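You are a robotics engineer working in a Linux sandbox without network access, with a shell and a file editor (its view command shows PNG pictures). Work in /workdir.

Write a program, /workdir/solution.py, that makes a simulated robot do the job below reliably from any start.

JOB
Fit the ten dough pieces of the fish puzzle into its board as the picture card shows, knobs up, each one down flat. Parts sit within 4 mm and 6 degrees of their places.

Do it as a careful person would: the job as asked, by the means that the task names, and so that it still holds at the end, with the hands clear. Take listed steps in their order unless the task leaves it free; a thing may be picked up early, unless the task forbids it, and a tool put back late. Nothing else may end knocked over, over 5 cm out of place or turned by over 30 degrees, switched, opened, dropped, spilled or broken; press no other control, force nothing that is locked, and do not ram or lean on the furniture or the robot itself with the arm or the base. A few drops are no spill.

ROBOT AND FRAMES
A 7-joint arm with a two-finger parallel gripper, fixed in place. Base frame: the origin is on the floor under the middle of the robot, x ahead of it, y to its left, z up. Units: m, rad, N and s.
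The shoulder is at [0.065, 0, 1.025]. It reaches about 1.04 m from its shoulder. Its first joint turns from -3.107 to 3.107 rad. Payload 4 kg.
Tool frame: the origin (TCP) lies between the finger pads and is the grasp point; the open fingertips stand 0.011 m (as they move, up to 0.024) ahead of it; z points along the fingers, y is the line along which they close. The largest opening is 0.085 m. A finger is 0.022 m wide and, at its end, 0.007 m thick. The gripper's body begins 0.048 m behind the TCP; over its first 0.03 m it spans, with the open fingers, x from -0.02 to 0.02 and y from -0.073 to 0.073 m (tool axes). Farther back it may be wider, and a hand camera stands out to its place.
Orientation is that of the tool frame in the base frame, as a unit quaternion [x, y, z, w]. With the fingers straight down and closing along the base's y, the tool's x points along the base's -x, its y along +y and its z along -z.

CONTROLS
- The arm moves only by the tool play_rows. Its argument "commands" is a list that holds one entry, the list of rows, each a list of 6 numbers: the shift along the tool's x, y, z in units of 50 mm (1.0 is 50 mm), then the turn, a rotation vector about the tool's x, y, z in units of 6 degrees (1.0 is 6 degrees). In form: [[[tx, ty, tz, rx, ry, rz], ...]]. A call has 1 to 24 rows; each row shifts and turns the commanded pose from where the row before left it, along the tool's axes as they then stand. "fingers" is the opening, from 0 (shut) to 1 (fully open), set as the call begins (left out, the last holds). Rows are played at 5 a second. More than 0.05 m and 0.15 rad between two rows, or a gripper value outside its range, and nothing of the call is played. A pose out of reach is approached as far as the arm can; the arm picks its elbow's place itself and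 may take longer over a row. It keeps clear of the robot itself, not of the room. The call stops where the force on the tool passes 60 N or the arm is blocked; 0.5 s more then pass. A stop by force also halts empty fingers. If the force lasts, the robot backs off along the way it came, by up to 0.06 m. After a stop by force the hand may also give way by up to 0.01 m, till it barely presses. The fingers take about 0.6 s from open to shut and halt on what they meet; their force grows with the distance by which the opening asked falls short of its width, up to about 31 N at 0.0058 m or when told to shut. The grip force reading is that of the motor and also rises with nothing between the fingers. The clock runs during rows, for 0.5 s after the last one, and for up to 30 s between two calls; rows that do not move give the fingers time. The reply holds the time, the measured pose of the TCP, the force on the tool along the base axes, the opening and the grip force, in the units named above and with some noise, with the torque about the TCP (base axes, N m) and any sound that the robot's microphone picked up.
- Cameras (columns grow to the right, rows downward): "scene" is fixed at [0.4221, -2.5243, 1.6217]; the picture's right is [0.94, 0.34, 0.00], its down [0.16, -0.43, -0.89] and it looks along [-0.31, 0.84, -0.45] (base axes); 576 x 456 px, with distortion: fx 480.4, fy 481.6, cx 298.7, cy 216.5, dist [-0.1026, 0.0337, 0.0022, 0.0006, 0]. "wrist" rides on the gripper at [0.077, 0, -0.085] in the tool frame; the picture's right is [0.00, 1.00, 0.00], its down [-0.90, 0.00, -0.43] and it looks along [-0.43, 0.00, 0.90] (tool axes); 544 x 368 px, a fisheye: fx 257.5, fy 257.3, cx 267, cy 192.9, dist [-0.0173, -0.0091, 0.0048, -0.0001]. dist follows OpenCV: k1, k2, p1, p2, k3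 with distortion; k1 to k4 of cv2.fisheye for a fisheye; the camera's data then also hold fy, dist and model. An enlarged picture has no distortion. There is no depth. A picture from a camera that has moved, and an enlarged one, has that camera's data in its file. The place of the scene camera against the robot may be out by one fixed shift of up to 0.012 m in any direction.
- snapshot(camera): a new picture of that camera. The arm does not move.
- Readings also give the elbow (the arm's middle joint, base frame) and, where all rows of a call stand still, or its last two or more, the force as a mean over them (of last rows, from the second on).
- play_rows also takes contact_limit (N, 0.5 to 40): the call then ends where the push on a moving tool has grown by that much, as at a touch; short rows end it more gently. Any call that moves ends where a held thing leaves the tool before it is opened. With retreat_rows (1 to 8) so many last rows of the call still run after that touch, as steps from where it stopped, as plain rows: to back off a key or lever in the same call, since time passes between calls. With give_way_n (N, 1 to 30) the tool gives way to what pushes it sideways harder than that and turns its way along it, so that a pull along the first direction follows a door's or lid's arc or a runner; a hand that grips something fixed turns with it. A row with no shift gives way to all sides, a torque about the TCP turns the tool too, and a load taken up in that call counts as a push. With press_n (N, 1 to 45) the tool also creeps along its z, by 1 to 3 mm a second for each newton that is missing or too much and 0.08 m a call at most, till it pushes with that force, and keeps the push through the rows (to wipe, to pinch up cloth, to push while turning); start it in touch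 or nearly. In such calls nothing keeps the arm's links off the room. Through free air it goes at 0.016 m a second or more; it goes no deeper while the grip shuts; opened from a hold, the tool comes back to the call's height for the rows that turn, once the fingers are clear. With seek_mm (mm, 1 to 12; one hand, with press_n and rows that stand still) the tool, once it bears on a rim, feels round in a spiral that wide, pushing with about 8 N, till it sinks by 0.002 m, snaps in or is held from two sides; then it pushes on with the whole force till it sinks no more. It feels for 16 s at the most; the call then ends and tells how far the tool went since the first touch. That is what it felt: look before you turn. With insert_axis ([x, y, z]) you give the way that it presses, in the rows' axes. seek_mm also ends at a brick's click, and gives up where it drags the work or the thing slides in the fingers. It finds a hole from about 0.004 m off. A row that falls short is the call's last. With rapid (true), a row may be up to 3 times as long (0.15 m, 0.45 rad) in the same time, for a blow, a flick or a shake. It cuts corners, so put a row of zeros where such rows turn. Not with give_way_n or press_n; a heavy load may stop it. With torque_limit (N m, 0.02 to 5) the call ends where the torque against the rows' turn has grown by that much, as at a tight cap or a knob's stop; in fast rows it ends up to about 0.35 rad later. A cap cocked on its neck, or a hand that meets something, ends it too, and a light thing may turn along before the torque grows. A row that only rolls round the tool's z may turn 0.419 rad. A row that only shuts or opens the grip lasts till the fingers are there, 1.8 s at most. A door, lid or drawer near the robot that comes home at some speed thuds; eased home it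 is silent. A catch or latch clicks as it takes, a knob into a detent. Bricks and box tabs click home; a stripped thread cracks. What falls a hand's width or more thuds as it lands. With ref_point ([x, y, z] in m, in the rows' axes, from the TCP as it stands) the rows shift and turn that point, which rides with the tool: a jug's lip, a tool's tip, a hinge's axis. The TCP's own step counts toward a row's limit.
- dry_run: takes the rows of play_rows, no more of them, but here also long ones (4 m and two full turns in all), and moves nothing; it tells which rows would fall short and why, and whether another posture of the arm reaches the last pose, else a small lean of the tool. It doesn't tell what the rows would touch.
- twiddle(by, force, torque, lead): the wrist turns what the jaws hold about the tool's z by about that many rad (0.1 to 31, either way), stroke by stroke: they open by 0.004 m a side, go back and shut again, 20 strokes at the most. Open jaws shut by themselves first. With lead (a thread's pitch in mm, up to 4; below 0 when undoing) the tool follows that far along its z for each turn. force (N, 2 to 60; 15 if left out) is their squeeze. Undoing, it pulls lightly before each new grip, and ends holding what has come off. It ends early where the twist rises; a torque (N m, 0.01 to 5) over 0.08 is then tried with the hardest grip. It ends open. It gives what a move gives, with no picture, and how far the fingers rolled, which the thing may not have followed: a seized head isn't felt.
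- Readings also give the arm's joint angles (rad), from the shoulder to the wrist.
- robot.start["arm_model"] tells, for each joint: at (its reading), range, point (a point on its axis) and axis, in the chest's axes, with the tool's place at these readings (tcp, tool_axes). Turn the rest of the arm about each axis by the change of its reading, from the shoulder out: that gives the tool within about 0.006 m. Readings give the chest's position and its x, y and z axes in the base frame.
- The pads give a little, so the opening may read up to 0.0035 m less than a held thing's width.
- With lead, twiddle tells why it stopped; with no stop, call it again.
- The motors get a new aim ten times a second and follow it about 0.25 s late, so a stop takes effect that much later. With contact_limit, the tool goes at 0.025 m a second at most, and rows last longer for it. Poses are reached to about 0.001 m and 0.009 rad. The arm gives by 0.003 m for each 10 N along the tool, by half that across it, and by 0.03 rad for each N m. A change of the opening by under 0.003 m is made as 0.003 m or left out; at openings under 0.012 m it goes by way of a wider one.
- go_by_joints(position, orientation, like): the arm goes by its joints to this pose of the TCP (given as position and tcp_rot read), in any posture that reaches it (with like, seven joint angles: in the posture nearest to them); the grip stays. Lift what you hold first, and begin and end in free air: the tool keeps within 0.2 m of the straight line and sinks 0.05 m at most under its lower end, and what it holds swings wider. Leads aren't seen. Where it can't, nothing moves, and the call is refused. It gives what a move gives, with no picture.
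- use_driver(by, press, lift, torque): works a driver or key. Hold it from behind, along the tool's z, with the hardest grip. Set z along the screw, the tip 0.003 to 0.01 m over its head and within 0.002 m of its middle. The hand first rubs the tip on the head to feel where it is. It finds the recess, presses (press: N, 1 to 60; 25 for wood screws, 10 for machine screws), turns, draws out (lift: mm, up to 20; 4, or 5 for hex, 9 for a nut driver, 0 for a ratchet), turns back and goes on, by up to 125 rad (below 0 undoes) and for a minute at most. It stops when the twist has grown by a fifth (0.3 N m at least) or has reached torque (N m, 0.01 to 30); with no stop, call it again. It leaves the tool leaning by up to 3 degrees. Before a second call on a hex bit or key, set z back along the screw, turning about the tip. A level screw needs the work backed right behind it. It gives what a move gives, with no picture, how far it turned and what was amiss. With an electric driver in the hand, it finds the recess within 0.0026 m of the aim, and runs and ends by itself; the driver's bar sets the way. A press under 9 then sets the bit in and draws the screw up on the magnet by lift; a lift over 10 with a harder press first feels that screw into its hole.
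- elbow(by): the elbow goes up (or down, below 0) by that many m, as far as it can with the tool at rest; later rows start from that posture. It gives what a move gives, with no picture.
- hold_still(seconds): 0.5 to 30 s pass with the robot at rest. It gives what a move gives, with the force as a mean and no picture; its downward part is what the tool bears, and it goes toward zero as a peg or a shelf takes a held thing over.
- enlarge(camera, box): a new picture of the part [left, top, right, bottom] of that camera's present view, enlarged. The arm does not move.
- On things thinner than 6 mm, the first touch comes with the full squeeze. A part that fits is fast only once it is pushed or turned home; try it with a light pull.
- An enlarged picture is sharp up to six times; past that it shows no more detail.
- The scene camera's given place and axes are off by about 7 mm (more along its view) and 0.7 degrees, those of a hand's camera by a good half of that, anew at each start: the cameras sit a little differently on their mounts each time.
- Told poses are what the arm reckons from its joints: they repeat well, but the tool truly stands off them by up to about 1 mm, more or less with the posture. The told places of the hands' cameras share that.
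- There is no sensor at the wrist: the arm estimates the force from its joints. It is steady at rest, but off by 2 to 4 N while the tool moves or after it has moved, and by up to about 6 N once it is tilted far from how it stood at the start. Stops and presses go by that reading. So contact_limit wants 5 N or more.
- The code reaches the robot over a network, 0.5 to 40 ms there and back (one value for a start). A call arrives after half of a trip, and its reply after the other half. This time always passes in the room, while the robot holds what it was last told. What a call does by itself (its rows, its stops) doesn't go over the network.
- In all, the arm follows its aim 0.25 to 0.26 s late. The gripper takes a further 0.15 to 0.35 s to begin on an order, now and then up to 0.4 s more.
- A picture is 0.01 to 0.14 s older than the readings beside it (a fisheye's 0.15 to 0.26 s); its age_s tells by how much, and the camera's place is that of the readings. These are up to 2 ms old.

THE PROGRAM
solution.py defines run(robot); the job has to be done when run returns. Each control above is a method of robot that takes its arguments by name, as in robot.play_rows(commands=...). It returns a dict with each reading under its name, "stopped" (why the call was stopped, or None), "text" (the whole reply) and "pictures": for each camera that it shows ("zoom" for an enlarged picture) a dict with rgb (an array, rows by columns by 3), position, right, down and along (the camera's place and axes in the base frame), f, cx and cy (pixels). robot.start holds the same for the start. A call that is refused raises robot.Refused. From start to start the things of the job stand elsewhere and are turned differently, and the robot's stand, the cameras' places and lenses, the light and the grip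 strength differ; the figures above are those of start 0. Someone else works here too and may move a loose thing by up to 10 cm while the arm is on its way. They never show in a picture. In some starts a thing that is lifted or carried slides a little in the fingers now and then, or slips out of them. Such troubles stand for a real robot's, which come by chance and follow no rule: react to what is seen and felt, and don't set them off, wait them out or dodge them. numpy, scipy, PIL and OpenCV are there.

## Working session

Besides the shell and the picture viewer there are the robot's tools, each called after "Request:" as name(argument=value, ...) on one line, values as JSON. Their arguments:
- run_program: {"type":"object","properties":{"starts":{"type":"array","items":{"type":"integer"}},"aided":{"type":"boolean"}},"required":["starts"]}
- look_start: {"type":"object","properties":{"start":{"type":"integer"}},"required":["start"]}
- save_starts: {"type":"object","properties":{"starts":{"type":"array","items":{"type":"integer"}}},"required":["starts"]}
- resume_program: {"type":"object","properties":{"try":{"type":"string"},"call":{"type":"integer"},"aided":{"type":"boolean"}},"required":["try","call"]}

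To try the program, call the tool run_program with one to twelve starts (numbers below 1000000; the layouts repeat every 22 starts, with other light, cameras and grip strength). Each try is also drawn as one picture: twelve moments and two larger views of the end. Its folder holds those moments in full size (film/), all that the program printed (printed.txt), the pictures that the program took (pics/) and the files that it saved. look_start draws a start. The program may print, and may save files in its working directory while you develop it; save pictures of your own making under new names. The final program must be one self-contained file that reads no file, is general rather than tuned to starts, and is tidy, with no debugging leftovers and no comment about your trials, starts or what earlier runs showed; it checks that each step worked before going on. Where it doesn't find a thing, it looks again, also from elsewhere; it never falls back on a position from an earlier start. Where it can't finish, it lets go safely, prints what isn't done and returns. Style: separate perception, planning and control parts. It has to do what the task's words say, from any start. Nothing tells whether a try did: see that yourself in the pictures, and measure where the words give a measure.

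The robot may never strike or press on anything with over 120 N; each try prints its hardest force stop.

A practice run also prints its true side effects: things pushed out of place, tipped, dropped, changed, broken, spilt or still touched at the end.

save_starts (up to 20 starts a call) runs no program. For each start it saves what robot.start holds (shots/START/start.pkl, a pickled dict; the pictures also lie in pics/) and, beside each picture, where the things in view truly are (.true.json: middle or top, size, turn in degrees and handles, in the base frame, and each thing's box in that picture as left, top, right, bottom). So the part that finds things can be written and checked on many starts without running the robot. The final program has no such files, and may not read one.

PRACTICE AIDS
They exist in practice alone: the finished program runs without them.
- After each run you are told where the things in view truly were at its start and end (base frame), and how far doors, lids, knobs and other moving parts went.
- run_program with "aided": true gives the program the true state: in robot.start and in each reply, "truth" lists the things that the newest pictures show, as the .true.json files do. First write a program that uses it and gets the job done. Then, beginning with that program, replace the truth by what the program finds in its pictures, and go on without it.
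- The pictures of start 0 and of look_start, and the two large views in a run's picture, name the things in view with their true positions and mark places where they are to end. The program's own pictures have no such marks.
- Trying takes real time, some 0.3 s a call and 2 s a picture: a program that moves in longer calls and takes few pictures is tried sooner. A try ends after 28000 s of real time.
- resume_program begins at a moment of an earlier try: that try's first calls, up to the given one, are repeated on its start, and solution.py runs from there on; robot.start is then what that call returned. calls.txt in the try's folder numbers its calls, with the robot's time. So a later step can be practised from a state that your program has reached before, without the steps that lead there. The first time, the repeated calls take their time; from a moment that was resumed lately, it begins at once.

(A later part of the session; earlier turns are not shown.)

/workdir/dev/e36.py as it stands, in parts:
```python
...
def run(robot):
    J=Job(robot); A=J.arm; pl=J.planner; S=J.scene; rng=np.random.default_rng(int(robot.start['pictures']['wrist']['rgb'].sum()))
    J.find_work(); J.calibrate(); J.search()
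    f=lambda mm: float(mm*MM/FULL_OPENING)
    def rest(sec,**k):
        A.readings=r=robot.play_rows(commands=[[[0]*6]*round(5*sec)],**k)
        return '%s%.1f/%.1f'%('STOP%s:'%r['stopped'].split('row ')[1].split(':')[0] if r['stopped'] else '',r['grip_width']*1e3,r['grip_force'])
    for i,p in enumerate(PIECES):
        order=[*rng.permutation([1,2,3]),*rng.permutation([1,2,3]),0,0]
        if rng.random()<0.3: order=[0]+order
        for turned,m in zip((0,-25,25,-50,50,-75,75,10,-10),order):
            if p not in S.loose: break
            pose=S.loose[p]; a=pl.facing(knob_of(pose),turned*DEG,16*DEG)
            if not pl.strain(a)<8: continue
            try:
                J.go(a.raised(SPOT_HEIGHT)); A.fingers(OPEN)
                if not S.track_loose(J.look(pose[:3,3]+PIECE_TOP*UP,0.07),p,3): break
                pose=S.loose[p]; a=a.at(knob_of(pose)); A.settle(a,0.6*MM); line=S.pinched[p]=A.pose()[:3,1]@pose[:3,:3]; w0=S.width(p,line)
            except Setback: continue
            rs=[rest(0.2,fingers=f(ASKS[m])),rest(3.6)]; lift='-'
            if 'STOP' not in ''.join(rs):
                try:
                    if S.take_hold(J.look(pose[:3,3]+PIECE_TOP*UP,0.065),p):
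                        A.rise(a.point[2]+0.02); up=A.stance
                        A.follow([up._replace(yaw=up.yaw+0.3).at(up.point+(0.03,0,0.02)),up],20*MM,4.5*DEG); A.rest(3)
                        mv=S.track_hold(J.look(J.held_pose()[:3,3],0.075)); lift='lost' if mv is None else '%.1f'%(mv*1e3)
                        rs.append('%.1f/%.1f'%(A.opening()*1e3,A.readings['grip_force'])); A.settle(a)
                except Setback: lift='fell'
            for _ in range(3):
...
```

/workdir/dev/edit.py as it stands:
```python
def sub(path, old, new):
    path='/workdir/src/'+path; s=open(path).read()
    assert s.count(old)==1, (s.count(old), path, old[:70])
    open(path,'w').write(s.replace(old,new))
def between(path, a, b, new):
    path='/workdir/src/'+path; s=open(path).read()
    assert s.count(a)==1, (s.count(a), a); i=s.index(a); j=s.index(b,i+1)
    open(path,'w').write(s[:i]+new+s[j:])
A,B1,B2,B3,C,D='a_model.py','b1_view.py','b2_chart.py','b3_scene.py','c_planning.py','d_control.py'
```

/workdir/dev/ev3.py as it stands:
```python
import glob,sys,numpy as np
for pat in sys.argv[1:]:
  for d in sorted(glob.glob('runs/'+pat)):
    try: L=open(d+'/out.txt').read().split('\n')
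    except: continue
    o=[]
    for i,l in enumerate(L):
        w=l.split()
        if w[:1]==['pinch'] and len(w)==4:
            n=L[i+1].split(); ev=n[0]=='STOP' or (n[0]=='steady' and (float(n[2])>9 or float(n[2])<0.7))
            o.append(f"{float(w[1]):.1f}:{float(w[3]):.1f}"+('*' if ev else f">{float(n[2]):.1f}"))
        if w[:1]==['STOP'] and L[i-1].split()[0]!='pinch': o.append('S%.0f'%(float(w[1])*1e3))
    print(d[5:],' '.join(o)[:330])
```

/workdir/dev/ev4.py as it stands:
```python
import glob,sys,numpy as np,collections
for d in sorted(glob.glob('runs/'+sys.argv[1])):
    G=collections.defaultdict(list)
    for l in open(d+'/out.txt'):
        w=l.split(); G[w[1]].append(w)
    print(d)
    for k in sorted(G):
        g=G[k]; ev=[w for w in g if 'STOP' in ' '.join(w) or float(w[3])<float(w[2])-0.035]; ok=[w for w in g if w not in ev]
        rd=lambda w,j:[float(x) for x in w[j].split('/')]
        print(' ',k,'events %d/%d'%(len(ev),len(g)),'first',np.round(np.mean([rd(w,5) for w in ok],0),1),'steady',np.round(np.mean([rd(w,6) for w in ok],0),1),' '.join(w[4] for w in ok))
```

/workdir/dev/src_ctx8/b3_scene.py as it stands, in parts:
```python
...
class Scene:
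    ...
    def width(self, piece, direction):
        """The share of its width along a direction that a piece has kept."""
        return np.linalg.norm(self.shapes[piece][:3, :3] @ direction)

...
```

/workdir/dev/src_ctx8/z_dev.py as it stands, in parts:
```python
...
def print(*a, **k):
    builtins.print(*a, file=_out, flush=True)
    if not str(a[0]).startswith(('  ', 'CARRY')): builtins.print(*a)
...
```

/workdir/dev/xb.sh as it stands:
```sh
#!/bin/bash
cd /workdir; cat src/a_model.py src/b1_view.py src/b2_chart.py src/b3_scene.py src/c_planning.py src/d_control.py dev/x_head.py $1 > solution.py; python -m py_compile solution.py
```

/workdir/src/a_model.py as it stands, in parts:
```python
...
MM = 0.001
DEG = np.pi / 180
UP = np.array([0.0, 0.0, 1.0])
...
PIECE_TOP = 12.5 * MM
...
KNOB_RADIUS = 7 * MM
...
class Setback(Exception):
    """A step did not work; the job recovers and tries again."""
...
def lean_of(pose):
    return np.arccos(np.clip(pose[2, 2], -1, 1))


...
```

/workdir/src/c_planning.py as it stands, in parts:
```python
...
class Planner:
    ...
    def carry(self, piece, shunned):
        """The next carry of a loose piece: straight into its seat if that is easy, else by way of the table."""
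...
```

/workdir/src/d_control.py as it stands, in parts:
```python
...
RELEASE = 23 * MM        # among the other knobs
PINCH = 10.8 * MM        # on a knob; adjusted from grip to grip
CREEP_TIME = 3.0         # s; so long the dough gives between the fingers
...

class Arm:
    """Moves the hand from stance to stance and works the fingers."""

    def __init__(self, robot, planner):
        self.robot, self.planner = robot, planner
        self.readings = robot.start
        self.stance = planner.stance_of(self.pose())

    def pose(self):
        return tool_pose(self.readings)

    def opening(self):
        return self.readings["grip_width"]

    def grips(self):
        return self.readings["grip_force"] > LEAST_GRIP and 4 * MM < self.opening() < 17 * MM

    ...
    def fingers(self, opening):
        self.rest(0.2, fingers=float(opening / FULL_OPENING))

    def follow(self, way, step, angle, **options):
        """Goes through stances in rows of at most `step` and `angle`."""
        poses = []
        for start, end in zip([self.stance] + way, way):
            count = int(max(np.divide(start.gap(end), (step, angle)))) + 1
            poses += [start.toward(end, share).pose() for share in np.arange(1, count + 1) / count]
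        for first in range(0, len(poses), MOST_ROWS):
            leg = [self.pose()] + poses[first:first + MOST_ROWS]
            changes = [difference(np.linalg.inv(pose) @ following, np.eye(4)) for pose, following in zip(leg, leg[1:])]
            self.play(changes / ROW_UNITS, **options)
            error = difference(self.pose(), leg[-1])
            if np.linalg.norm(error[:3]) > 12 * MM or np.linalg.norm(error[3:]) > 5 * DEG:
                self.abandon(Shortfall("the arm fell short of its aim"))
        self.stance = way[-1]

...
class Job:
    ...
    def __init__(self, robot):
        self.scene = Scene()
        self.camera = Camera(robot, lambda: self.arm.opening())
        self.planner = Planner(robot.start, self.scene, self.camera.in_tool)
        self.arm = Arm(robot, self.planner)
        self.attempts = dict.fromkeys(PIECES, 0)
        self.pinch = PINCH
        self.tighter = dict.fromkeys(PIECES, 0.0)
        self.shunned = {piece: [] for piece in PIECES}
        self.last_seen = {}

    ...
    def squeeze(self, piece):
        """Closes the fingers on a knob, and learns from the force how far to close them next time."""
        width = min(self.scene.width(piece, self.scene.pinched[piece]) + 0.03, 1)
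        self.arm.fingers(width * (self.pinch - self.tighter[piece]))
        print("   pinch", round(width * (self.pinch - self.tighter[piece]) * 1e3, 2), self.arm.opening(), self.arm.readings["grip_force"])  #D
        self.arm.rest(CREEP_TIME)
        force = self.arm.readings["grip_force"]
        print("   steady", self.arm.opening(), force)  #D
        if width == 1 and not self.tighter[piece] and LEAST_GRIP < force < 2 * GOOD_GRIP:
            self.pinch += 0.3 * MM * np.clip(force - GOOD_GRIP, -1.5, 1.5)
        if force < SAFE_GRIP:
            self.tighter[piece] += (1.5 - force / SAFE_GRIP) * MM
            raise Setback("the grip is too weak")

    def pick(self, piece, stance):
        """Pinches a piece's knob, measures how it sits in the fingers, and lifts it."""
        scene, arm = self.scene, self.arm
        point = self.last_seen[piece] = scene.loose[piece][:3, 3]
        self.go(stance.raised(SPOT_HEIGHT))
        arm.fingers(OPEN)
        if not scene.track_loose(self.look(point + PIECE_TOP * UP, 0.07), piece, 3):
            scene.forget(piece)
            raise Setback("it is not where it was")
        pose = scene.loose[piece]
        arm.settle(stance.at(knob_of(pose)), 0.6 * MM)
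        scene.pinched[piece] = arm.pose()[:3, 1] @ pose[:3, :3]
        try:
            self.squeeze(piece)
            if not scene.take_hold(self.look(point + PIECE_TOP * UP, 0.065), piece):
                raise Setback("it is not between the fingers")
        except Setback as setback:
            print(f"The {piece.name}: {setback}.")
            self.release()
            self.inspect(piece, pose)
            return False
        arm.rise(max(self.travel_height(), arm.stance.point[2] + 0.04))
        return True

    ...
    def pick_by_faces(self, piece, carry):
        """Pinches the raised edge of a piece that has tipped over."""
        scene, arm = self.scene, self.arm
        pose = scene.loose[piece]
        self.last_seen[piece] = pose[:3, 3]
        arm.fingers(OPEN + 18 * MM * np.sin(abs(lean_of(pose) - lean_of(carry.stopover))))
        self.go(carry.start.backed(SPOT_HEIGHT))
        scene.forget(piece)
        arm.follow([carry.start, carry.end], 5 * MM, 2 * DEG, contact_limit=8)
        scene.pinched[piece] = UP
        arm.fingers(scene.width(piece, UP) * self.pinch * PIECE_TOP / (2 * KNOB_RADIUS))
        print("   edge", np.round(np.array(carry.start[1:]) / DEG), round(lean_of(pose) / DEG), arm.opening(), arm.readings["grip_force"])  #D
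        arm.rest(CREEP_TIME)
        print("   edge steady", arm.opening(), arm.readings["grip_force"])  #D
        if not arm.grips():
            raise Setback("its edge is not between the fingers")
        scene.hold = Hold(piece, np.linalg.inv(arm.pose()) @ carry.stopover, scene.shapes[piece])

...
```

```bash
cd /workdir; sed -e 's/^ASKS=.*/ASKS=(10.7,11.1,11.5,11.75)/' -e 's/order=\[\*rng.permutation(\[1,2,3\]),\*rng.permutation(\[1,2,3\]),0,0\]/order=[*rng.permutation(4),*rng.permutation(4)]/' -e '/rng.random()<0.3/d' -e "s/if 'STOP' not in ''.join(rs):/if 0:/" dev/e36.py > dev/e37.py; bash dev/xb.sh dev/e37.py; python dev/ev3.py '063*' | tail -14 | cut -c1-200
```

```text
063_start33 10.8:4.5>3.4 10.6:5.3>3.4 10.4:6.6>3.9 10.4:4.7>3.7 10.3:6.9>4.4 10.4:6.1>3.3 10.2:5.5>4.1 10.3:7.2>4.3 10.3:6.0>3.3 10.1:6.9>4.5
063_start34 10.8:7.1>4.0 10.8:6.9* 10.8:7.1* 9.6:8.8* 9.5:9.3* 9.6:5.5>3.4 10.8:6.5>3.7 10.7:6.4>4.1 10.7:7.1>4.9 11.0:4.8>4.0 11.0:5.1>3.4 10.8:7.7>4.3 10.9:5.0>3.3 10.7:6.2>4.6 S12 S12 10.9:5.8>3.6
063_start35 10.8:4.6>3.0 S11 10.5:4.5* 10.4:4.2>3.3 S10 10.2:4.4* 10.4:3.5* 9.7:3.5* 9.2:3.9>2.8 10.5:6.4>4.0 10.5:6.1>3.6 10.4:6.0>4.5 10.5:6.5>3.4 10.3:5.3>3.3 10.1:7.0>5.1 9.0:6.4* 10.5:5.3>3.2 7.5
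063_start36 10.8:5.2>2.3 10.3:6.3>4.3 10.4:5.9>3.9 10.4:5.3>4.5 10.6:4.8>2.8 10.2:5.4>4.3 10.3:6.7>3.9 10.3:5.2>3.8 10.2:6.1>3.6 10.1:6.5>4.0
063_start37 10.8:6.5>3.2 10.6:5.8>2.7 10.2:7.4>4.7 10.4:5.5>3.8 10.3:6.1>3.5 10.2:6.6>4.1 10.2:5.8>2.9 9.9:7.6>5.6 10.3:6.3>4.4 10.4:5.5>2.9
063_start38 10.8:8.9* 10.8:8.1>5.2 11.2:4.5>2.6 10.7:8.3>5.6 11.2:6.8>4.6 11.4:7.4>4.5 11.5:4.0>2.7 11.1:9.7>4.9 11.4:4.8>2.7 11.0:8.4* 11.0:7.9* 10.7:21.7* 10.7:7.9* 10.7:13.8* S12 10.0:19.9* 11.0:8.
063_start39 10.8:5.0>3.5 10.7:8.2>5.2 11.0:4.7>3.4 10.8:6.3>3.0 10.5:9.2>4.9 10.8:5.4* 10.8:5.2>4.1 10.8:6.6>4.3 10.9:5.9>4.1 10.9:5.4>3.1 10.7:6.2>3.9 10.7:6.5>3.9
063_start40 10.8:6.4>3.9 10.8:6.5>4.2 10.8:4.8>3.8 10.8:6.4>3.7 10.7:5.6>3.7 10.6:5.6>4.3 10.7:6.7>4.2 10.7:7.1>4.4 10.9:5.8>3.8 10.8:6.0>4.1
063_start41 10.8:4.9>3.2 10.6:6.9>3.8 10.5:6.4>4.1 10.5:6.3>4.1 10.6:5.5>3.6 10.4:6.2>4.9 10.7:5.2>2.9 10.4:5.2>3.5 10.2:7.5>4.3 10.3:7.4>4.6 10.5:7.3>4.0 10.5:5.9>3.8 10.4:6.9>4.4
063_start42 10.8:4.8>2.8 10.4:5.7>3.9 10.4:4.6>3.0 10.1:5.9>4.5 10.3:5.3>4.3 10.3:5.6>3.7 10.3:6.1>3.4 10.1:7.8>5.5 10.5:5.4>3.9 10.5:4.9>3.9 10.5:5.4>3.6
063_start43 10.8:4.0>2.7 10.4:5.9>3.7 10.3:5.5>3.4 10.1:6.1>3.8 10.1:5.0>4.1 10.1:5.7>4.6 10.3:6.3>3.5 10.1:6.2>4.2 10.2:5.9>3.9 10.2:4.9>3.3 10.0:6.5>4.7 S9 10.2:5.2>3.7 10.1:5.3>4.3
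063_start45 10.8:6.2>3.7 10.7:4.3>2.9 10.4:6.4>3.8 10.3:5.4>2.9 10.0:8.0>4.8 10.2:5.8>4.0 10.2:6.5>4.0 10.2:5.6>4.6 10.4:5.6>3.6 10.3:4.9>3.0 10.0:7.3>4.3 10.1:6.2>4.3 10.2:5.0>3.6 10.1:6.9>4.9 10.3:5
```

Request:
run_program(starts=[38,30,31,29,27,34], aided=true)

```text
start 38: the program ran to its end; ended at 602 s after 569 calls; force stops 0; side effects: none; picture: runs/067_start38/film.png
truly, at the start (base frame, m): puzzle board middle [0.477, 0.336, 0.738], turned -45.0 degrees; puzzle piece middle [0.658, 0.16, 0.747], turned 162.0 degrees; puzzle piece middle [0.314, 0.149, 0.747], turned 138.0 degrees; puzzle piece middle [0.562, 0.08, 0.747], turned -21.0 degrees; puzzle piece middle [0.292, 0.258, 0.747], turned 93.0 degrees; puzzle piece middle [0.441, 0.099, 0.747], turned 69.0 degrees; puzzle piece middle [0.272, 0.493, 0.747], turned -102.0 degrees; puzzle piece middle [0.738, 0.304, 0.747], turned -90.0 degrees; puzzle piece middle [0.192, 0.327, 0.747], turned 31.0 degrees; puzzle piece middle [0.542, -0.022, 0.747], turned -60.0 degrees; puzzle piece middle [0.105, 0.427, 0.747], turned -54.0 degrees
truly, at the end (base frame, m): puzzle board middle [0.477, 0.336, 0.738], turned -45.0 degrees; puzzle piece middle [0.657, 0.16, 0.747], turned 161.0 degrees; puzzle piece middle [0.314, 0.149, 0.747], turned 138.0 degrees; puzzle piece middle [0.562, 0.08, 0.747], turned -21.0 degrees; puzzle piece middle [0.292, 0.258, 0.747], turned 93.0 degrees; puzzle piece middle [0.44, 0.099, 0.747], turned 71.0 degrees; puzzle piece middle [0.273, 0.493, 0.747], turned -102.0 degrees; puzzle piece middle [0.739, 0.304, 0.747], turned -91.0 degrees; puzzle piece middle [0.192, 0.327, 0.747], turned 32.0 degrees; puzzle piece middle [0.542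, -0.023, 0.747], turned -61.0 degrees; puzzle piece middle [0.105, 0.428, 0.747], turned -55.0 degrees

start 30: the program ran to its end; ended at 885 s after 794 calls; force stops 0; side effects: none; picture: runs/067_start30/film.png
truly, at the start (base frame, m): puzzle board middle [0.504, 0.394, 0.738], turned -48.0 degrees; puzzle piece middle [0.769, 0.308, 0.747], turned -122.0 degrees; puzzle piece middle [0.347, 0.291, 0.747], turned -165.0 degrees; puzzle piece middle [0.665, 0.04, 0.747], turned 44.0 degrees; puzzle piece middle [0.434, 0.704, 0.747], turned 154.0 degrees; puzzle piece middle [0.408, 0.183, 0.747], turned 102.0 degrees; puzzle piece middle [0.225, 0.508, 0.747], turned -62.0 degrees; puzzle piece middle [0.492, 0.118, 0.747], turned 171.0 degrees; puzzle piece middle [0.239, 0.349, 0.747], turned -14.0 degrees; puzzle piece middle [0.692, 0.226, 0.747], turned 180.0 degrees; puzzle piece middle [0.347, 0.556, 0.747], turned -110.0 degrees
truly, at the end (base frame, m): puzzle board middle [0.504, 0.394, 0.738], turned -48.0 degrees; puzzle piece middle [0.347, 0.291, 0.747], turned -165.0 degrees; puzzle piece middle [0.665, 0.04, 0.747], turned 45.0 degrees; puzzle piece middle [0.433, 0.703, 0.747], turned 154.0 degrees; puzzle piece middle [0.409, 0.184, 0.747], turned 102.0 degrees; puzzle piece middle [0.224, 0.508, 0.747], turned -63.0 degrees; puzzle piece middle [0.492, 0.119, 0.747], turned 172.0 degrees; puzzle piece middle [0.239, 0.35, 0.747], turned -13.0 degrees; puzzle piece middle [0.692, 0.226, 0.747], turned -180.0 degrees; puzzle piece middle [0.346, 0.556, 0.747], turned -109.0 degrees
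truly, parts that move: mini oven door turns from 0 (shut) to 88 (open) degrees: -0 at the start, -0 to -0 on the way, -0 at the end

start 31: the program ran to its end; ended at 675 s after 618 calls; force stops 0; side effects: none; picture: runs/067_start31/film.png
truly, at the start (base frame, m): puzzle board middle [0.407, 0.435, 0.738], turned -41.0 degrees; puzzle piece middle [0.655, 0.313, 0.747], turned -98.0 degrees; puzzle piece middle [0.145, 0.509, 0.747], turned -28.0 degrees; puzzle piece middle [0.467, 0.196, 0.747], turned -68.0 degrees; puzzle piece middle [0.299, 0.722, 0.747], turned -36.0 degrees; puzzle piece middle [0.34, 0.235, 0.747], turned -147.0 degrees; puzzle piece middle [0.093, 0.63, 0.747], turned 110.0 degrees; puzzle piece middle [0.48, 0.073, 0.747], turned 112.0 degrees; puzzle piece middle [0.135, 0.384, 0.747], turned -103.0 degrees; puzzle piece middle [0.559, 0.142, 0.747], turned 32.0 degrees; puzzle piece middle [0.087, 0.453, 0.747], turned 44.0 degrees; picture card middle [0.595, 0.619, 0.858], turned -40.0 degrees
truly, at the end (base frame, m): puzzle board middle [0.407, 0.435, 0.738], turned -41.0 degrees; puzzle piece middle [0.145, 0.509, 0.747], turned -29.0 degrees; puzzle piece middle [0.468, 0.197, 0.747], turned -68.0 degrees; puzzle piece middle [0.299, 0.722, 0.747], turned -36.0 degrees; puzzle piece middle [0.34, 0.236, 0.747], turned -146.0 degrees; puzzle piece middle [0.093, 0.63, 0.747], turned 109.0 degrees; puzzle piece middle [0.48, 0.073, 0.747], turned 112.0 degrees; puzzle piece middle [0.136, 0.385, 0.747], turned -103.0 degrees; puzzle piece middle [0.558, 0.142, 0.747], turned 33.0 degrees; puzzle piece middle [0.087, 0.453, 0.747], turned 43.0 degrees

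start 29: the program ran to its end; ended at 1118 s after 1020 calls; force stops 0; side effects: none; picture: runs/067_start29/film.png
truly, at the start (base frame, m): puzzle board middle [0.517, 0.386, 0.738], turned -45.0 degrees; puzzle piece middle [0.773, 0.268, 0.747], turned 106.0 degrees; puzzle piece middle [0.407, 0.206, 0.747], turned -114.0 degrees; puzzle piece middle [0.558, 0.067, 0.747], turned 64.0 degrees; puzzle piece middle [0.467, 0.628, 0.747], turned 42.0 degrees; puzzle piece middle [0.663, 0.133, 0.747], turned 6.0 degrees; puzzle piece middle [0.288, 0.542, 0.747], turned -48.0 degrees; puzzle piece middle [0.237, 0.459, 0.747], turned 35.0 degrees; puzzle piece middle [0.477, 0.102, 0.747], turned 34.0 degrees; puzzle piece middle [0.347, 0.646, 0.747], turned -86.0 degrees
truly, at the end (base frame, m): puzzle board middle [0.517, 0.386, 0.738], turned -45.0 degrees; puzzle piece middle [0.774, 0.267, 0.747], turned 105.0 degrees; puzzle piece middle [0.408, 0.206, 0.747], turned -114.0 degrees; puzzle piece middle [0.559, 0.067, 0.747], turned 66.0 degrees; puzzle piece middle [0.468, 0.628, 0.747], turned 43.0 degrees; puzzle piece middle [0.664, 0.133, 0.747], turned 7.0 degrees; puzzle piece middle [0.29, 0.543, 0.747], turned -48.0 degrees; puzzle piece middle [0.236, 0.459, 0.747], turned 34.0 degrees; puzzle piece middle [0.477, 0.102, 0.747], turned 33.0 degrees; puzzle piece middle [0.349, 0.646, 0.747], turned -88.0 degrees; picture card middle [0.744, 0.537, 0.858], turned -45.0 degrees

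start 27: the program ran to its end; ended at 742 s after 688 calls; force stops 0; side effects: none; picture: runs/067_start27/film.png
truly, at the start (base frame, m): puzzle board middle [0.409, 0.431, 0.738], turned -39.0 degrees; puzzle piece middle [0.687, 0.291, 0.747], turned 32.0 degrees; puzzle piece middle [0.256, 0.311, 0.747], turned -154.0 degrees; puzzle piece middle [0.221, 0.674, 0.747], turned 41.0 degrees; puzzle piece middle [0.466, 0.073, 0.747], turned -111.0 degrees; puzzle piece middle [0.233, 0.548, 0.747], turned -53.0 degrees; puzzle piece middle [0.522, 0.187, 0.747], turned -25.0 degrees; puzzle piece middle [0.164, 0.42, 0.747], turned -148.0 degrees; puzzle piece middle [0.34, 0.227, 0.747], turned -60.0 degrees; puzzle piece middle [0.035, 0.512, 0.747], turned -44.0 degrees
truly, at the end (base frame, m): puzzle board middle [0.409, 0.431, 0.738], turned -39.0 degrees; puzzle piece middle [0.687, 0.292, 0.747], turned 33.0 degrees; puzzle piece middle [0.256, 0.312, 0.747], turned -154.0 degrees; puzzle piece middle [0.219, 0.675, 0.747], turned 40.0 degrees; puzzle piece middle [0.465, 0.073, 0.747], turned -111.0 degrees; puzzle piece middle [0.23, 0.549, 0.747], turned -52.0 degrees; puzzle piece middle [0.522, 0.187, 0.747], turned -26.0 degrees; puzzle piece middle [0.164, 0.42, 0.747], turned -146.0 degrees; puzzle piece middle [0.339, 0.228, 0.747], turned -60.0 degrees; puzzle piece middle [0.034, 0.512, 0.747], turned -43.0 degrees
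truly, parts that move: mini oven door turns from 0 (shut) to 88 (open) degrees: -0 at the start, -0 to -0 on the way, -0 at the end; top drawer slides from 0 (shut) to 475 (open) mm: 0 at the start, 0 to 0 on the way, 0 at the end

start 34: the program ran to its end; ended at 1027 s after 960 calls; force stops 0; side effects: none; picture: runs/067_start34/film.png
truly, at the start (base frame, m): puzzle board middle [0.627, 0.392, 0.738], turned -44.0 degrees; puzzle piece middle [0.864, 0.272, 0.747], turned -149.0 degrees; puzzle piece middle [0.444, 0.261, 0.747], turned 114.0 degrees; puzzle piece middle [0.676, 0.067, 0.747], turned 102.0 degrees; puzzle piece middle [0.446, 0.607, 0.747], turned 106.0 degrees; puzzle piece middle [0.542, 0.208, 0.747], turned -107.0 degrees; puzzle piece middle [0.321, 0.541, 0.747], turned 40.0 degrees; puzzle piece middle [0.759, 0.224, 0.747], turned -174.0 degrees; puzzle piece middle [0.417, 0.487, 0.747], turned -102.0 degrees; puzzle piece middle [0.836, 0.143, 0.747], turned 67.0 degrees; puzzle piece middle [0.217, 0.514, 0.747], turned 94.0 degrees
truly, at the end (base frame, m): puzzle board middle [0.627, 0.392, 0.738], turned -44.0 degrees; puzzle piece middle [0.446, 0.262, 0.747], turned 114.0 degrees; puzzle piece middle [0.676, 0.068, 0.747], turned 103.0 degrees; puzzle piece middle [0.447, 0.607, 0.747], turned 106.0 degrees; puzzle piece middle [0.542, 0.208, 0.747], turned -106.0 degrees; puzzle piece middle [0.322, 0.541, 0.747], turned 41.0 degrees; puzzle piece middle [0.76, 0.225, 0.747], turned -172.0 degrees; puzzle piece middle [0.42, 0.487, 0.747], turned -103.0 degrees; puzzle piece middle [0.218, 0.515, 0.747], turned 95.0 degrees
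truly, parts that move: mini oven door turns from 0 (shut) to 88 (open) degrees: -0 at the start, -0 to -0 on the way, -0 at the end; top drawer slides from 0 (shut) to 475 (open) mm: 0 at the start, 0 to 0 on the way, 0 at the end
```

```bash
cd /workdir; python dev/ev4.py '067*' 2>&1 | sed 's/ -//g' | cut -c1-120
```

```text
  return _methods._mean(a, axis=axis, dtype=dtype,
  ret = ret.dtype.type(ret / rcount)
runs/067_start27
  10.7 events 2/6 first [12.2  7.9] steady [11.6  5.1]
  11.1 events 0/8 first [12.5  5.3] steady [12.   3.4]
  11.5 events 3/7 first [12.6  4.5] steady [12.2  3.2]
  11.75 events 5/5 first nan steady nan 
runs/067_start29
  10.7 events 2/12 first [12.3  6.3] steady [11.8  4.2]
  11.1 events 2/12 first [12.5  5.7] steady [12.1  3.4]
  11.5 events 0/8 first [12.6  4.6] steady [12.2  2.6]
  11.75 events 4/10 first [12.9  3.6] steady [12.4  2.3]
runs/067_start30
  10.7 events 4/8 first [12.1  9.1] steady [11.6  4.3]
  11.1 events 1/10 first [12.4  5.9] steady [11.7  3.9]
  11.5 events 0/7 first [12.6  4.9] steady [12.  3.]
  11.75 events 2/6 first [12.9  3.2] steady [12.2  2. ]
runs/067_start31
  10.7 events 7/10 first [12.3  7.3] steady [11.8  5.1]
  11.1 events 0/3 first [12.4  4.6] steady [12.2  3.3]
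  11.5 events 1/6 first [12.6  4.8] steady [12.2  3.4]
  11.75 events 2/3 first [12.9  5. ] steady [12.2  2.5]
runs/067_start34
  10.7 events 2/9 first [12.7  7.1] steady [11.7  4.1]
  11.1 events 0/8 first [12.6  4.9] steady [12.1  3.3]
  11.5 events 2/12 first [12.8  4.3] steady [12.4  2.7]
  11.75 events 7/13 first [12.8  3.8] steady [12.5  2.5]
runs/067_start38
  10.7 events 3/5 first [12.2  8.3] steady [11.6  5.4]
  11.1 events 0/4 first [12.2  5.9] steady [11.7  3.7]
  11.5 events 2/7 first [12.3  5.6] steady [11.8  3.6]
  11.75 events 3/5 first [12.6  3.8] steady [12.4  2.6]
```

```bash
cd /workdir; sed -e 's/^ASKS=.*/ASKS=(10.1,10.6,11.0,11.4)/' dev/e37.py > dev/e38.py; bash dev/xb.sh dev/e38.py
```

```text
(no output)
```

Request:
run_program(starts=[36,43,35], aided=true)

```text
start 36: the program ran to its end; ended at 1410 s after 1291 calls; force stops 0; side effects: none; picture: runs/068_start36/film.png
truly, at the start (base frame, m): puzzle board middle [0.426, 0.437, 0.738], turned -44.0 degrees; puzzle piece middle [0.613, 0.317, 0.747], turned -58.0 degrees; puzzle piece middle [0.186, 0.349, 0.747], turned -162.0 degrees; puzzle piece middle [0.419, 0.145, 0.747], turned -110.0 degrees; puzzle piece middle [0.317, 0.67, 0.747], turned -71.0 degrees; puzzle piece middle [0.314, 0.27, 0.747], turned 62.0 degrees; puzzle piece middle [0.143, 0.492, 0.747], turned -107.0 degrees; puzzle piece middle [0.06, 0.436, 0.747], turned 87.0 degrees; puzzle piece middle [0.543, 0.133, 0.747], turned 125.0 degrees; puzzle piece middle [0.158, 0.649, 0.747], turned 32.0 degrees
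truly, at the end (base frame, m): puzzle board middle [0.426, 0.437, 0.738], turned -44.0 degrees; puzzle piece middle [0.615, 0.317, 0.747], turned -58.0 degrees; puzzle piece middle [0.187, 0.348, 0.747], turned -162.0 degrees; puzzle piece middle [0.421, 0.145, 0.747], turned -110.0 degrees; puzzle piece middle [0.317, 0.669, 0.747], turned -70.0 degrees; puzzle piece middle [0.315, 0.27, 0.747], turned 63.0 degrees; puzzle piece middle [0.144, 0.492, 0.747], turned -107.0 degrees; puzzle piece middle [0.061, 0.435, 0.747], turned 87.0 degrees; puzzle piece middle [0.543, 0.133, 0.747], turned 124.0 degrees; puzzle piece middle [0.159, 0.649, 0.747], turned 32.0 degrees

start 43: the program ran to its end; ended at 1235 s after 1102 calls; force stops 0; side effects: none; picture: runs/068_start43/film.png
truly, at the start (base frame, m): puzzle board middle [0.494, 0.369, 0.738], turned -36.0 degrees; puzzle piece middle [0.662, 0.177, 0.747], turned 160.0 degrees; puzzle piece middle [0.302, 0.231, 0.747], turned 64.0 degrees; puzzle piece middle [0.492, 0.018, 0.747], turned -141.0 degrees; puzzle piece middle [0.209, 0.462, 0.747], turned 50.0 degrees; puzzle piece middle [0.416, 0.104, 0.747], turned 43.0 degrees; puzzle piece middle [0.325, 0.535, 0.747], turned 94.0 degrees; puzzle piece middle [0.597, 0.081, 0.747], turned 6.0 degrees; puzzle piece middle [0.212, 0.294, 0.747], turned -127.0 degrees; puzzle piece middle [0.655, 0.012, 0.747], turned -115.0 degrees; puzzle piece middle [0.116, 0.348, 0.747], turned 3.0 degrees
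truly, at the end (base frame, m): puzzle board middle [0.494, 0.369, 0.738], turned -36.0 degrees; puzzle piece middle [0.663, 0.18, 0.747], turned 160.0 degrees; puzzle piece middle [0.302, 0.232, 0.747], turned 63.0 degrees; puzzle piece middle [0.494, 0.019, 0.747], turned -141.0 degrees; puzzle piece middle [0.209, 0.463, 0.747], turned 50.0 degrees; puzzle piece middle [0.417, 0.105, 0.747], turned 43.0 degrees; puzzle piece middle [0.326, 0.537, 0.747], turned 94.0 degrees; puzzle piece middle [0.6, 0.007, 0.747], turned 14.0 degrees; puzzle piece middle [0.213, 0.295, 0.747], turned -128.0 degrees; puzzle piece middle [0.655, 0.013, 0.747], turned -115.0 degrees; puzzle piece middle [0.117, 0.349, 0.747], turned 3.0 degrees
truly, parts that move: mini oven door turns from 0 (shut) to 88 (open) degrees: -0 at the start, -0 to -0 on the way, -0 at the end; top drawer slides from 0 (shut) to 475 (open) mm: 0 at the start, 0 to 0 on the way, 0 at the end

start 35: the program ran to its end; ended at 1179 s after 1088 calls; force stops 0; side effects: none; picture: runs/068_start35/film.png
truly, at the start (base frame, m): puzzle board middle [0.589, 0.47, 0.738], turned -43.0 degrees; puzzle piece middle [0.38, 0.405, 0.747], turned 163.0 degrees; puzzle piece middle [0.666, 0.132, 0.747], turned -113.0 degrees; puzzle piece middle [0.456, 0.729, 0.747], turned 34.0 degrees; puzzle piece middle [0.501, 0.223, 0.747], turned 132.0 degrees; puzzle piece middle [0.375, 0.627, 0.747], turned 48.0 degrees; puzzle piece middle [0.691, 0.28, 0.747], turned 115.0 degrees; puzzle piece middle [0.266, 0.473, 0.747], turned -94.0 degrees; puzzle piece middle [0.756, 0.208, 0.747], turned -29.0 degrees; puzzle piece middle [0.338, 0.536, 0.747], turned -178.0 degrees
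truly, at the end (base frame, m): puzzle board middle [0.589, 0.47, 0.738], turned -43.0 degrees; puzzle piece middle [0.381, 0.405, 0.747], turned 163.0 degrees; puzzle piece middle [0.667, 0.13, 0.747], turned -113.0 degrees; puzzle piece middle [0.456, 0.729, 0.747], turned 34.0 degrees; puzzle piece middle [0.502, 0.223, 0.747], turned 131.0 degrees; puzzle piece middle [0.376, 0.625, 0.747], turned 47.0 degrees; puzzle piece middle [0.691, 0.279, 0.747], turned 115.0 degrees; puzzle piece middle [0.269, 0.473, 0.747], turned -93.0 degrees; puzzle piece middle [0.756, 0.207, 0.747], turned -28.0 degrees; puzzle piece middle [0.34, 0.537, 0.747], turned -179.0 degrees
```

```bash
cd /workdir; python dev/ev4.py '068*' 2>/dev/null | sed 's/ -//g' | cut -c1-120
```

```text
runs/068_start35
  10.1 events 0/11 first [12.4  6.7] steady [11.7  4.3]
  10.6 events 2/13 first [12.7  5.7] steady [12.   3.5]
  11.0 events 3/12 first [12.8  5. ] steady [12.1  3. ]
  11.4 events 1/10 first [12.8  4.1] steady [12.3  2.5]
runs/068_start36
  10.1 events 0/15 first [12.2  6. ] steady [11.6  4.1]
  10.6 events 0/11 first [12.8  5.6] steady [11.9  3.5]
  11.0 events 4/11 first [12.9  4.9] steady [11.9  3.2]
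  11.4 events 2/13 first [13.3  3.6] steady [12.1  2.4]
runs/068_start43
  10.1 events 0/11 first [12.6  6.1] steady [11.9  3.9]
  10.6 events 0/9 first [12.8  5.1] steady [12.2  3.2]
  11.0 events 0/11 first [12.8  4.1] steady [12.3  2.6]
  11.4 events 0/10 first [13.   3.9] steady [12.5  2.4]
```

```bash
cd /workdir; cat > /tmp/ed.py <<'E'
exec(open('dev/edit.py').read())
between(D,'''PINCH = 10.8 * MM''','''

class Arm:''','''PINCH = 10.9 * MM        # on a knob; adjusted from grip to grip
KNOB_STIFFNESS = 1800    # N/m; how the grip force grows as the opening asked shrinks
CREEP_TIME = 3.0         # s; so long the dough gives between the fingers
LEAST_GRIP = 1.0         # N; below it nothing is held
SAFE_GRIP = 1.8          # N; enough for a carry
GOOD_GRIP = 3.8          # N; firm, and still less than dents the dough
''')
sub(D,'''    def follow(self, way''','''    def pinch(self, opening):
        """Closes the fingers on dough until it has stopped giving.  Returns how often they jolted meanwhile."""
        for jolts in range(4):
            with suppress(Setback):
                if not jolts:
                    self.fingers(opening)
                    print("   pinch", round(opening * 1e3, 2), self.opening(), self.readings["grip_force"])  #D
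                self.rest(CREEP_TIME)
                print("   steady", self.opening(), self.readings["grip_force"])  #D
                return jolts
        raise Setback("the fingers do not come to rest")

    def follow(self, way''')
sub(D,'''        self.pinch = PINCH
''','''        self.pinches = [PINCH]      # estimates of the opening that gives a good grip
''')
between(D,'''        self.arm.fingers(width * (self.pinch - self.tighter[piece]))''','''    def pick(self''','''        opening = width * (np.mean(self.pinches) - self.tighter[piece])
        jolted = self.arm.pinch(opening)
        force = self.arm.readings["grip_force"]
        if not jolted and width == 1 and not self.tighter[piece] and LEAST_GRIP < force < 2 * GOOD_GRIP:
            self.pinches.append(opening + (force - GOOD_GRIP) / KNOB_STIFFNESS)
        if force < SAFE_GRIP:
            self.tighter[piece] += 0 if jolted else (1.5 - force / SAFE_GRIP) * MM
            raise Setback("the grip is too weak")

''')
between(D,'''        arm.fingers(scene.width(piece, UP) * self.pinch''','''        if not arm.grips():''','''        print("   edge", np.round(np.array(carry.start[1:]) / DEG), round(lean_of(pose) / DEG))  #D
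        arm.pinch(scene.width(piece, UP) * np.mean(self.pinches) * PIECE_TOP / (2 * KNOB_RADIUS))
''')
E
python /tmp/ed.py; grep -n "self.pinch\b" src/*.py; awk '/CARRY yellow head/{f=1} f' runs/063_start41/out.txt | grep -v -E "^ +(travel|settle|board|pic)" | cut -c1-150 | head -64
```

```text
CARRY yellow head 0.3 16 False t 92.3
   loose [-0.77  0.5   0.    0.    0.    0.18  0.  ] 0.97 137+0 [1. 1. 1. 1.]
   pinch 10.56 0.0129 6.9
   steady 0.0118 3.8
   pinched [ 0.37 -1.08  0.02 -0.02 -0.   -0.24 -0.13] 1.00 123+0
   held [-0.01  0.02  0.    0.    0.   -0.05  0.13] 1.00 123+0
   align [ 0.44  0.42 33.75 -0.12  0.09 -0.09] seat [-0.05 -0.02  0.08] slide 0.9 4.2
   held [ 0.01 -0.04  0.   -0.   -0.   -0.02  0.03] 0.98 120+0
   align [ 0.23  0.17  0.15 -0.08  0.09 -0.08] seat [-0.05 -0.02  0.08] slide 0.5 3.2
   held [ 0.9  -0.27  0.   -0.   -0.   -1.53  0.95] 0.93 113+0
   slid [-0.96  0.    1.54 -0.58 -4.01 -1.75  1.24] 0.98 118+0
   half down 0.004160583178188026 3.4 [0.9, 0.0, -0.3]
   held [-0.47 -0.03 -0.    0.    0.   -0.41 -0.21] 0.98 119+0
   align [-0.21  0.5   9.43  2.66  2.94 -2.26] seat [-0.05 -0.02  0.07] slide 2.3 3.7
   held [ 0.01 -0.24 -0.   -0.    0.   -0.01 -0.65] 0.94 116+0
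   align [ 0.03  0.39  0.4   0.05 -0.36 -0.18] seat [-0.05 -0.02  0.07] slide 2.8 3.7
   held [ 0.7   0.53  0.    0.   -0.    0.49 -0.64] 0.34 42+0
   slid [-0.5   0.07 -0.25  0.04 -5.75 -1.93  0.9 ] 1.00 121+0
   half down 0.003563873665138982 3.6 [1.6, -0.7, -0.2]
   held [-1.2  -0.19 -0.   -0.    0.   -0.97 -0.33] 0.94 115+0
   slid [ 0.36 -0.01  0.3  -0.63  3.9  -0.91  0.12] 1.00 121+0
   align [-0.36 -0.13  7.17  1.69  0.86 -2.9 ] seat [-0.05 -0.02  0.07] slide 3.2 3.4
   held [ 0.06  0.05  0.    0.   -0.   -0.13  0.1 ] 0.98 119+0
   align [-0.16 -0.15  0.1   0.72 -0.58 -0.05] seat [-0.05 -0.02  0.07] slide 3.3 3.6
   held [ 1.24  0.17  0.    0.   -0.   -0.96  0.79] 0.98 119+0
   slid [-0.99 -0.   -0.06 -0.02 -5.76 -1.58 -0.06] 0.99 121+0
   half down 0.0036031815403888266 4.1 [3.0, -0.8, 0.9]
The yellow head: it catches on an edge.
   REFUSED settle
   held [-0.59 -0.24  0.   -0.    0.   -1.65 -0.36] 0.95 118+0
   slid [-0.08  0.01  0.92 -0.42  1.98 -1.57  0.07] 0.98 121+0
   confirm yellow head [ 1.19  0.38 -0.   -0.    0.    1.52  0.13] 0.99 169+0 [-0.    0.08 -0.62 -0.16  0.07 -0.01 -0.43] 0.99 169+40
CARRY purple upper tail 0.4 16 False t 163.9
   loose [-0.39 -0.86 -0.   -0.   -0.   -0.11  0.  ] 0.96 94+0 [1. 1. 1. 1.]
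   pinch 10.5 0.0126 6.4
   steady 0.0115 4.1
   pinched [ 0.43 -1.35 -0.   -0.02 -0.   -0.01  0.56] 0.85 62+0
   held [-0.39  0.22 -0.    0.    0.    0.16  0.25] 0.96 74+0
   neighbour green rear [-0.2   0.26 -0.    0.    0.   -0.09  0.  ] 1.00 130+0
   align [-0.1   0.34 33.46  0.11  0.07 -0.18] seat [ 0.04 -0.12 -0.01] slide 0.8 4.0
   held [ 0.11  0.11  0.    0.   -0.   -0.15 -0.03] 0.83 64+0
   neighbour green rear [-0.04  0.06 -0.   -0.    0.   -0.02  0.  ] 1.00 130+0
   align [-0.4  -0.5  -0.02  0.12  0.07 -0.35] seat [ 0.04 -0.12  0.  ] slide 0.9 3.4
   held [-0.15  0.27  0.    0.    0.   -0.03 -0.31] 0.93 68+0
   half down 0.0003168845554969587 4.5 [-1.3, 0.4, -0.6]
   floor [ 0.17 -0.07  0.08  0.12  0.07 -0.38] [ 0.21 -0.05 -0.38] [-2.59 -0.46 16.61]
   confirm purple upper tail [ 0.09  0.31 -0.    0.   -0.    0.46 -0.26] 0.98 124+0 [-0.04 -0.17 -0.15  0.66 -0.26  0.05  0.21] 0.98 123+40
CARRY blue top fin 0.8 16 False t 205.2
   loose [-0.18 -0.8   0.   -0.    0.   -0.1   0.  ] 0.97 84+0 [1. 1. 1. 1.]
   pinch 10.53 0.0126 6.3
   steady 0.0115 4.1
   pinched [-0.04 -0.2  -0.   -0.01  0.   -0.24  2.43] 0.95 54+0
   held [ 0.03 -0.07  0.   -0.   -0.    0.1  -0.38] 0.93 54+0
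   neighbour purple upper tail [-0.09 -0.32 -0.   -0.    0.    0.1   0.  ] 1.00 35+0
   align [-0.22  0.23 32.53  0.35  0.08 -0.51] seat [0.01 0.05 0.08] slide 0.6 3.9
   held [-0.04 -0.01 -0.   -0.    0.   -0.05  0.15] 0.93 53+0
   align [ 1.31  1.13  1.17 -0.16 -0.22 -0.04] seat [0.   0.04 0.08] slide 1.5 4.0
   held [-0.01 -0.04  0.   -0.    0.   -0.02 -0.14] 0.93 53+0
   align [-0.76 -0.33 -1.13 -0.14 -0.17 -0.07] seat [0.01 0.05 0.08] slide 0.8 3.7
   held [ 0.14 -0.01  0.   -0.   -0.    0.01 -0.07] 0.93 54+0
   half down 0.00014146684779070282 3.7 [-0.1, 1.0, -0.3]
   floor [-0.09  0.14  0.17 -0.07 -0.02 -0.05] [-0.15  0.09  0.03] [-2.91 -0.42 16.71]
   confirm blue top fin [ 0.6  -0.57  0.   -0.   -0.   -0.06  0.72] 1.00 124+0 [ 0.05  0.21  0.32 -0.61  0.2   0.05  0.06] 1.00 124+40
CARRY orange lower tail 0.8 16 False t 257.9
```

```bash
cd /workdir; grep -n -E "CARRY|mount|catches" runs/063_start41/out.txt | cut -c1-110; awk '/CARRY yellow head/{f=1;n++} /CARRY [^y]/{f=0} f&&n>1' runs/063_start41/out.txt | grep -E "CARRY|align|slid|half|floor|confirm|pinched" | cut -c1-130 | awk 'NR<200' | tail -32; awk '/CARRY yellow head/{n++} n==1' runs/063_start41/out.txt | grep -E "pic|board" | head -16 | cut -c1-100; cat dev/v2.py
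```

```text
25:   mount [ 1.38 -0.75  0.33 -0.12  0.02 -0.29] [0.551 0.391 0.731] 0.59
64:CARRY green rear 0.1 16 False t 56.1
94:CARRY yellow head 0.3 16 False t 92.3
152:The yellow head: it catches on an edge.
161:CARRY purple upper tail 0.4 16 False t 163.9
194:CARRY blue top fin 0.8 16 False t 205.2
235:CARRY orange lower tail 0.8 16 False t 257.9
270:CARRY blue lower front 1.2 8 False t 299.7
308:CARRY red belly fin 1.4 16 False t 344.0
349:CARRY pink lower middle 1.4 16 False t 398.5
388:CARRY red upper front 1.6 8 False t 433.2
431:CARRY yellow head 1.8 16 False t 484.9
532:The yellow head: it catches on an edge.
539:CARRY yellow head 2.3 8 False t 558.2
609:The yellow head: it catches on an edge.
616:CARRY yellow head 1.8 8 False t 624.0
676:CARRY orange upper middle 6.2 -10 False t 670.8
  pic 111 align call 579 t 585.4
   align [ 0.77 -0.28  0.25  0.26  0.37 -0.01] seat [-0.91  0.36 -1.58] slide 1.0 4.1
   slid [ 0.18  0.05  0.79  0.65 -2.5   0.73  1.44] 0.97 106+0
   half down 0.00310808323486634 3.9 [1.2, 1.7, -0.3]
  pic 113 align call 593 t 595.5
   align [-0.32 -1.13  8.99 -2.32  0.8   0.69] seat [-0.91  0.35 -1.58] slide 1.2 4.1
  pic 114 align call 596 t 597.6
   align [-0.02  0.33  0.09  0.04  0.01  0.15] seat [-0.91  0.36 -1.6 ] slide 1.6 3.9
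   slid [ 0.24 -0.01  1.02  0.4  -2.44  1.34  0.8 ] 0.93 94+0
   half down 0.0034086589649170948 4.2 [-0.9, 1.3, -0.6]
  pic 116 align call 602 t 601.2
   align [-0.02 -0.9   8.48 -2.37  0.67  1.35] seat [-0.91  0.35 -1.6 ] slide 2.3 3.8
  pic 117 align call 605 t 603.3
   align [ 0.25  0.17 -0.07 -0.43 -0.46  0.13] seat [-0.91  0.36 -1.6 ] slide 3.0 4.3
   slid [ 0.04 -0.03  0.78  0.48 -1.87  1.06  0.53] 0.98 100+0
   half down 0.0025947201715634943 4.3 [-1.1, 1.7, -1.3]
   confirm yellow head [-0.43 -0.49 -0.    0.    0.    0.47  0.15] 0.99 169+0 [-0.05 -0.01 -0.1   0.03 -0.07 -0.   -0.1 ] 0.99 169
CARRY yellow head 1.8 8 False t 624.0
   pinched [ 0.02  0.2   0.03 -0.01 -0.04  0.12  0.64] 0.99 102+0
  pic 123 align call 643 t 643.1
   align [ 1.41 -0.99 34.17 -0.23 -0.15  0.96] seat [-0.89  0.65 -1.19] slide 1.6 4.3
  pic 124 align call 650 t 648.3
   align [-0.13  0.15 -0.18 -0.13 -0.13 -0.27] seat [-0.88  0.65 -1.22] slide 0.6 4.4
   slid [-0.4  -0.03  0.83 -0.04 -5.82  1.43  0.6 ] 0.98 98+0
   half down 0.004820432303327067 4.0 [-0.6, 0.9, 1.9]
  pic 126 align call 656 t 652.0
   align [-1.49 -0.91  8.91 -2.54  5.18  1.2 ] seat [-0.88  0.66 -1.2 ] slide 2.0 3.4
  pic 127 align call 665 t 659.2
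   align [-0.49 -0.19 -0.58 -0.1  -0.17 -0.31] seat [-0.88  0.65 -1.21] slide 2.2 4.0
   half down 0.001006248171736947 4.0 [2.9, 3.0, -0.7]
   floor [ 0.08  0.02  0.03 -0.02 -0.25  0.09] [-0.84  0.72 -1.12] [-0.43 -0.47 14.98]
   confirm yellow head [ 0.25  0.19  0.   -0.    0.    1.49 -1.44] 0.93 159+0 [-0.04  0.22  1.66 -0.53 -0.37  0.12  1.12] 0.98 168
  pic 33 pick call 101 t 99.1
  pic 34 pick call 106 t 105.8
  pic 35 align call 112 t 116.3
   board [ 0.39 -0.06 -0.65  0.04  0.06  0.04] 1.0 127
  pic 36 align call 121 t 123.1
   board [-0.21  0.05 -0.06 -0.04 -0.   -0.03] 1.0 93
  pic 37 seat call 124 t 125.0
  pic 38 align call 127 t 126.9
   board [0.12 0.11 0.27 0.03 0.03 0.02] 1.0 108
  pic 39 align call 130 t 128.8
   board [-0.1  -0.18 -0.46  0.   -0.01 -0.01] 1.0 117
  pic 40 seat call 141 t 137.1
  pic 41 align call 144 t 138.9
   board [-0.03  0.04  0.28  0.    0.01  0.01] 1.0 127
  pic 42 align call 149 t 142.4
   board [ 0.2  -0.13 -0.19 -0.   -0.01 -0.01] 0.99 129
exec(open('dev/base.py').read())
run=sys.argv[1]; p=PIECES[int(sys.argv[2])]; ids=list(map(int,sys.argv[3:])); L=load(run); ims=[]
for i in ids:
    S=scene_of(L,i+1); v=view_of(L,i); pose=S.lying().get(p)
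    if pose is None: ims.append(image(v)); continue
    im=piece_edges(S,v,p,pose,S.shapes[p],reach=2); c=np.int32(v.pixels(pose[:3,3]+PIECE_TOP*UP)); h=170
    ims.append(im[max(c[1]-h,0):c[1]+h,max(c[0]-h,0):c[0]+h]); print(i,np.round(S.shapes[p][:2,:2].ravel(),2),L[i]['W'].get((PIECES.index(p),'t'),{}).get('size'))
save('/tmp/v.png',ims,3)
```

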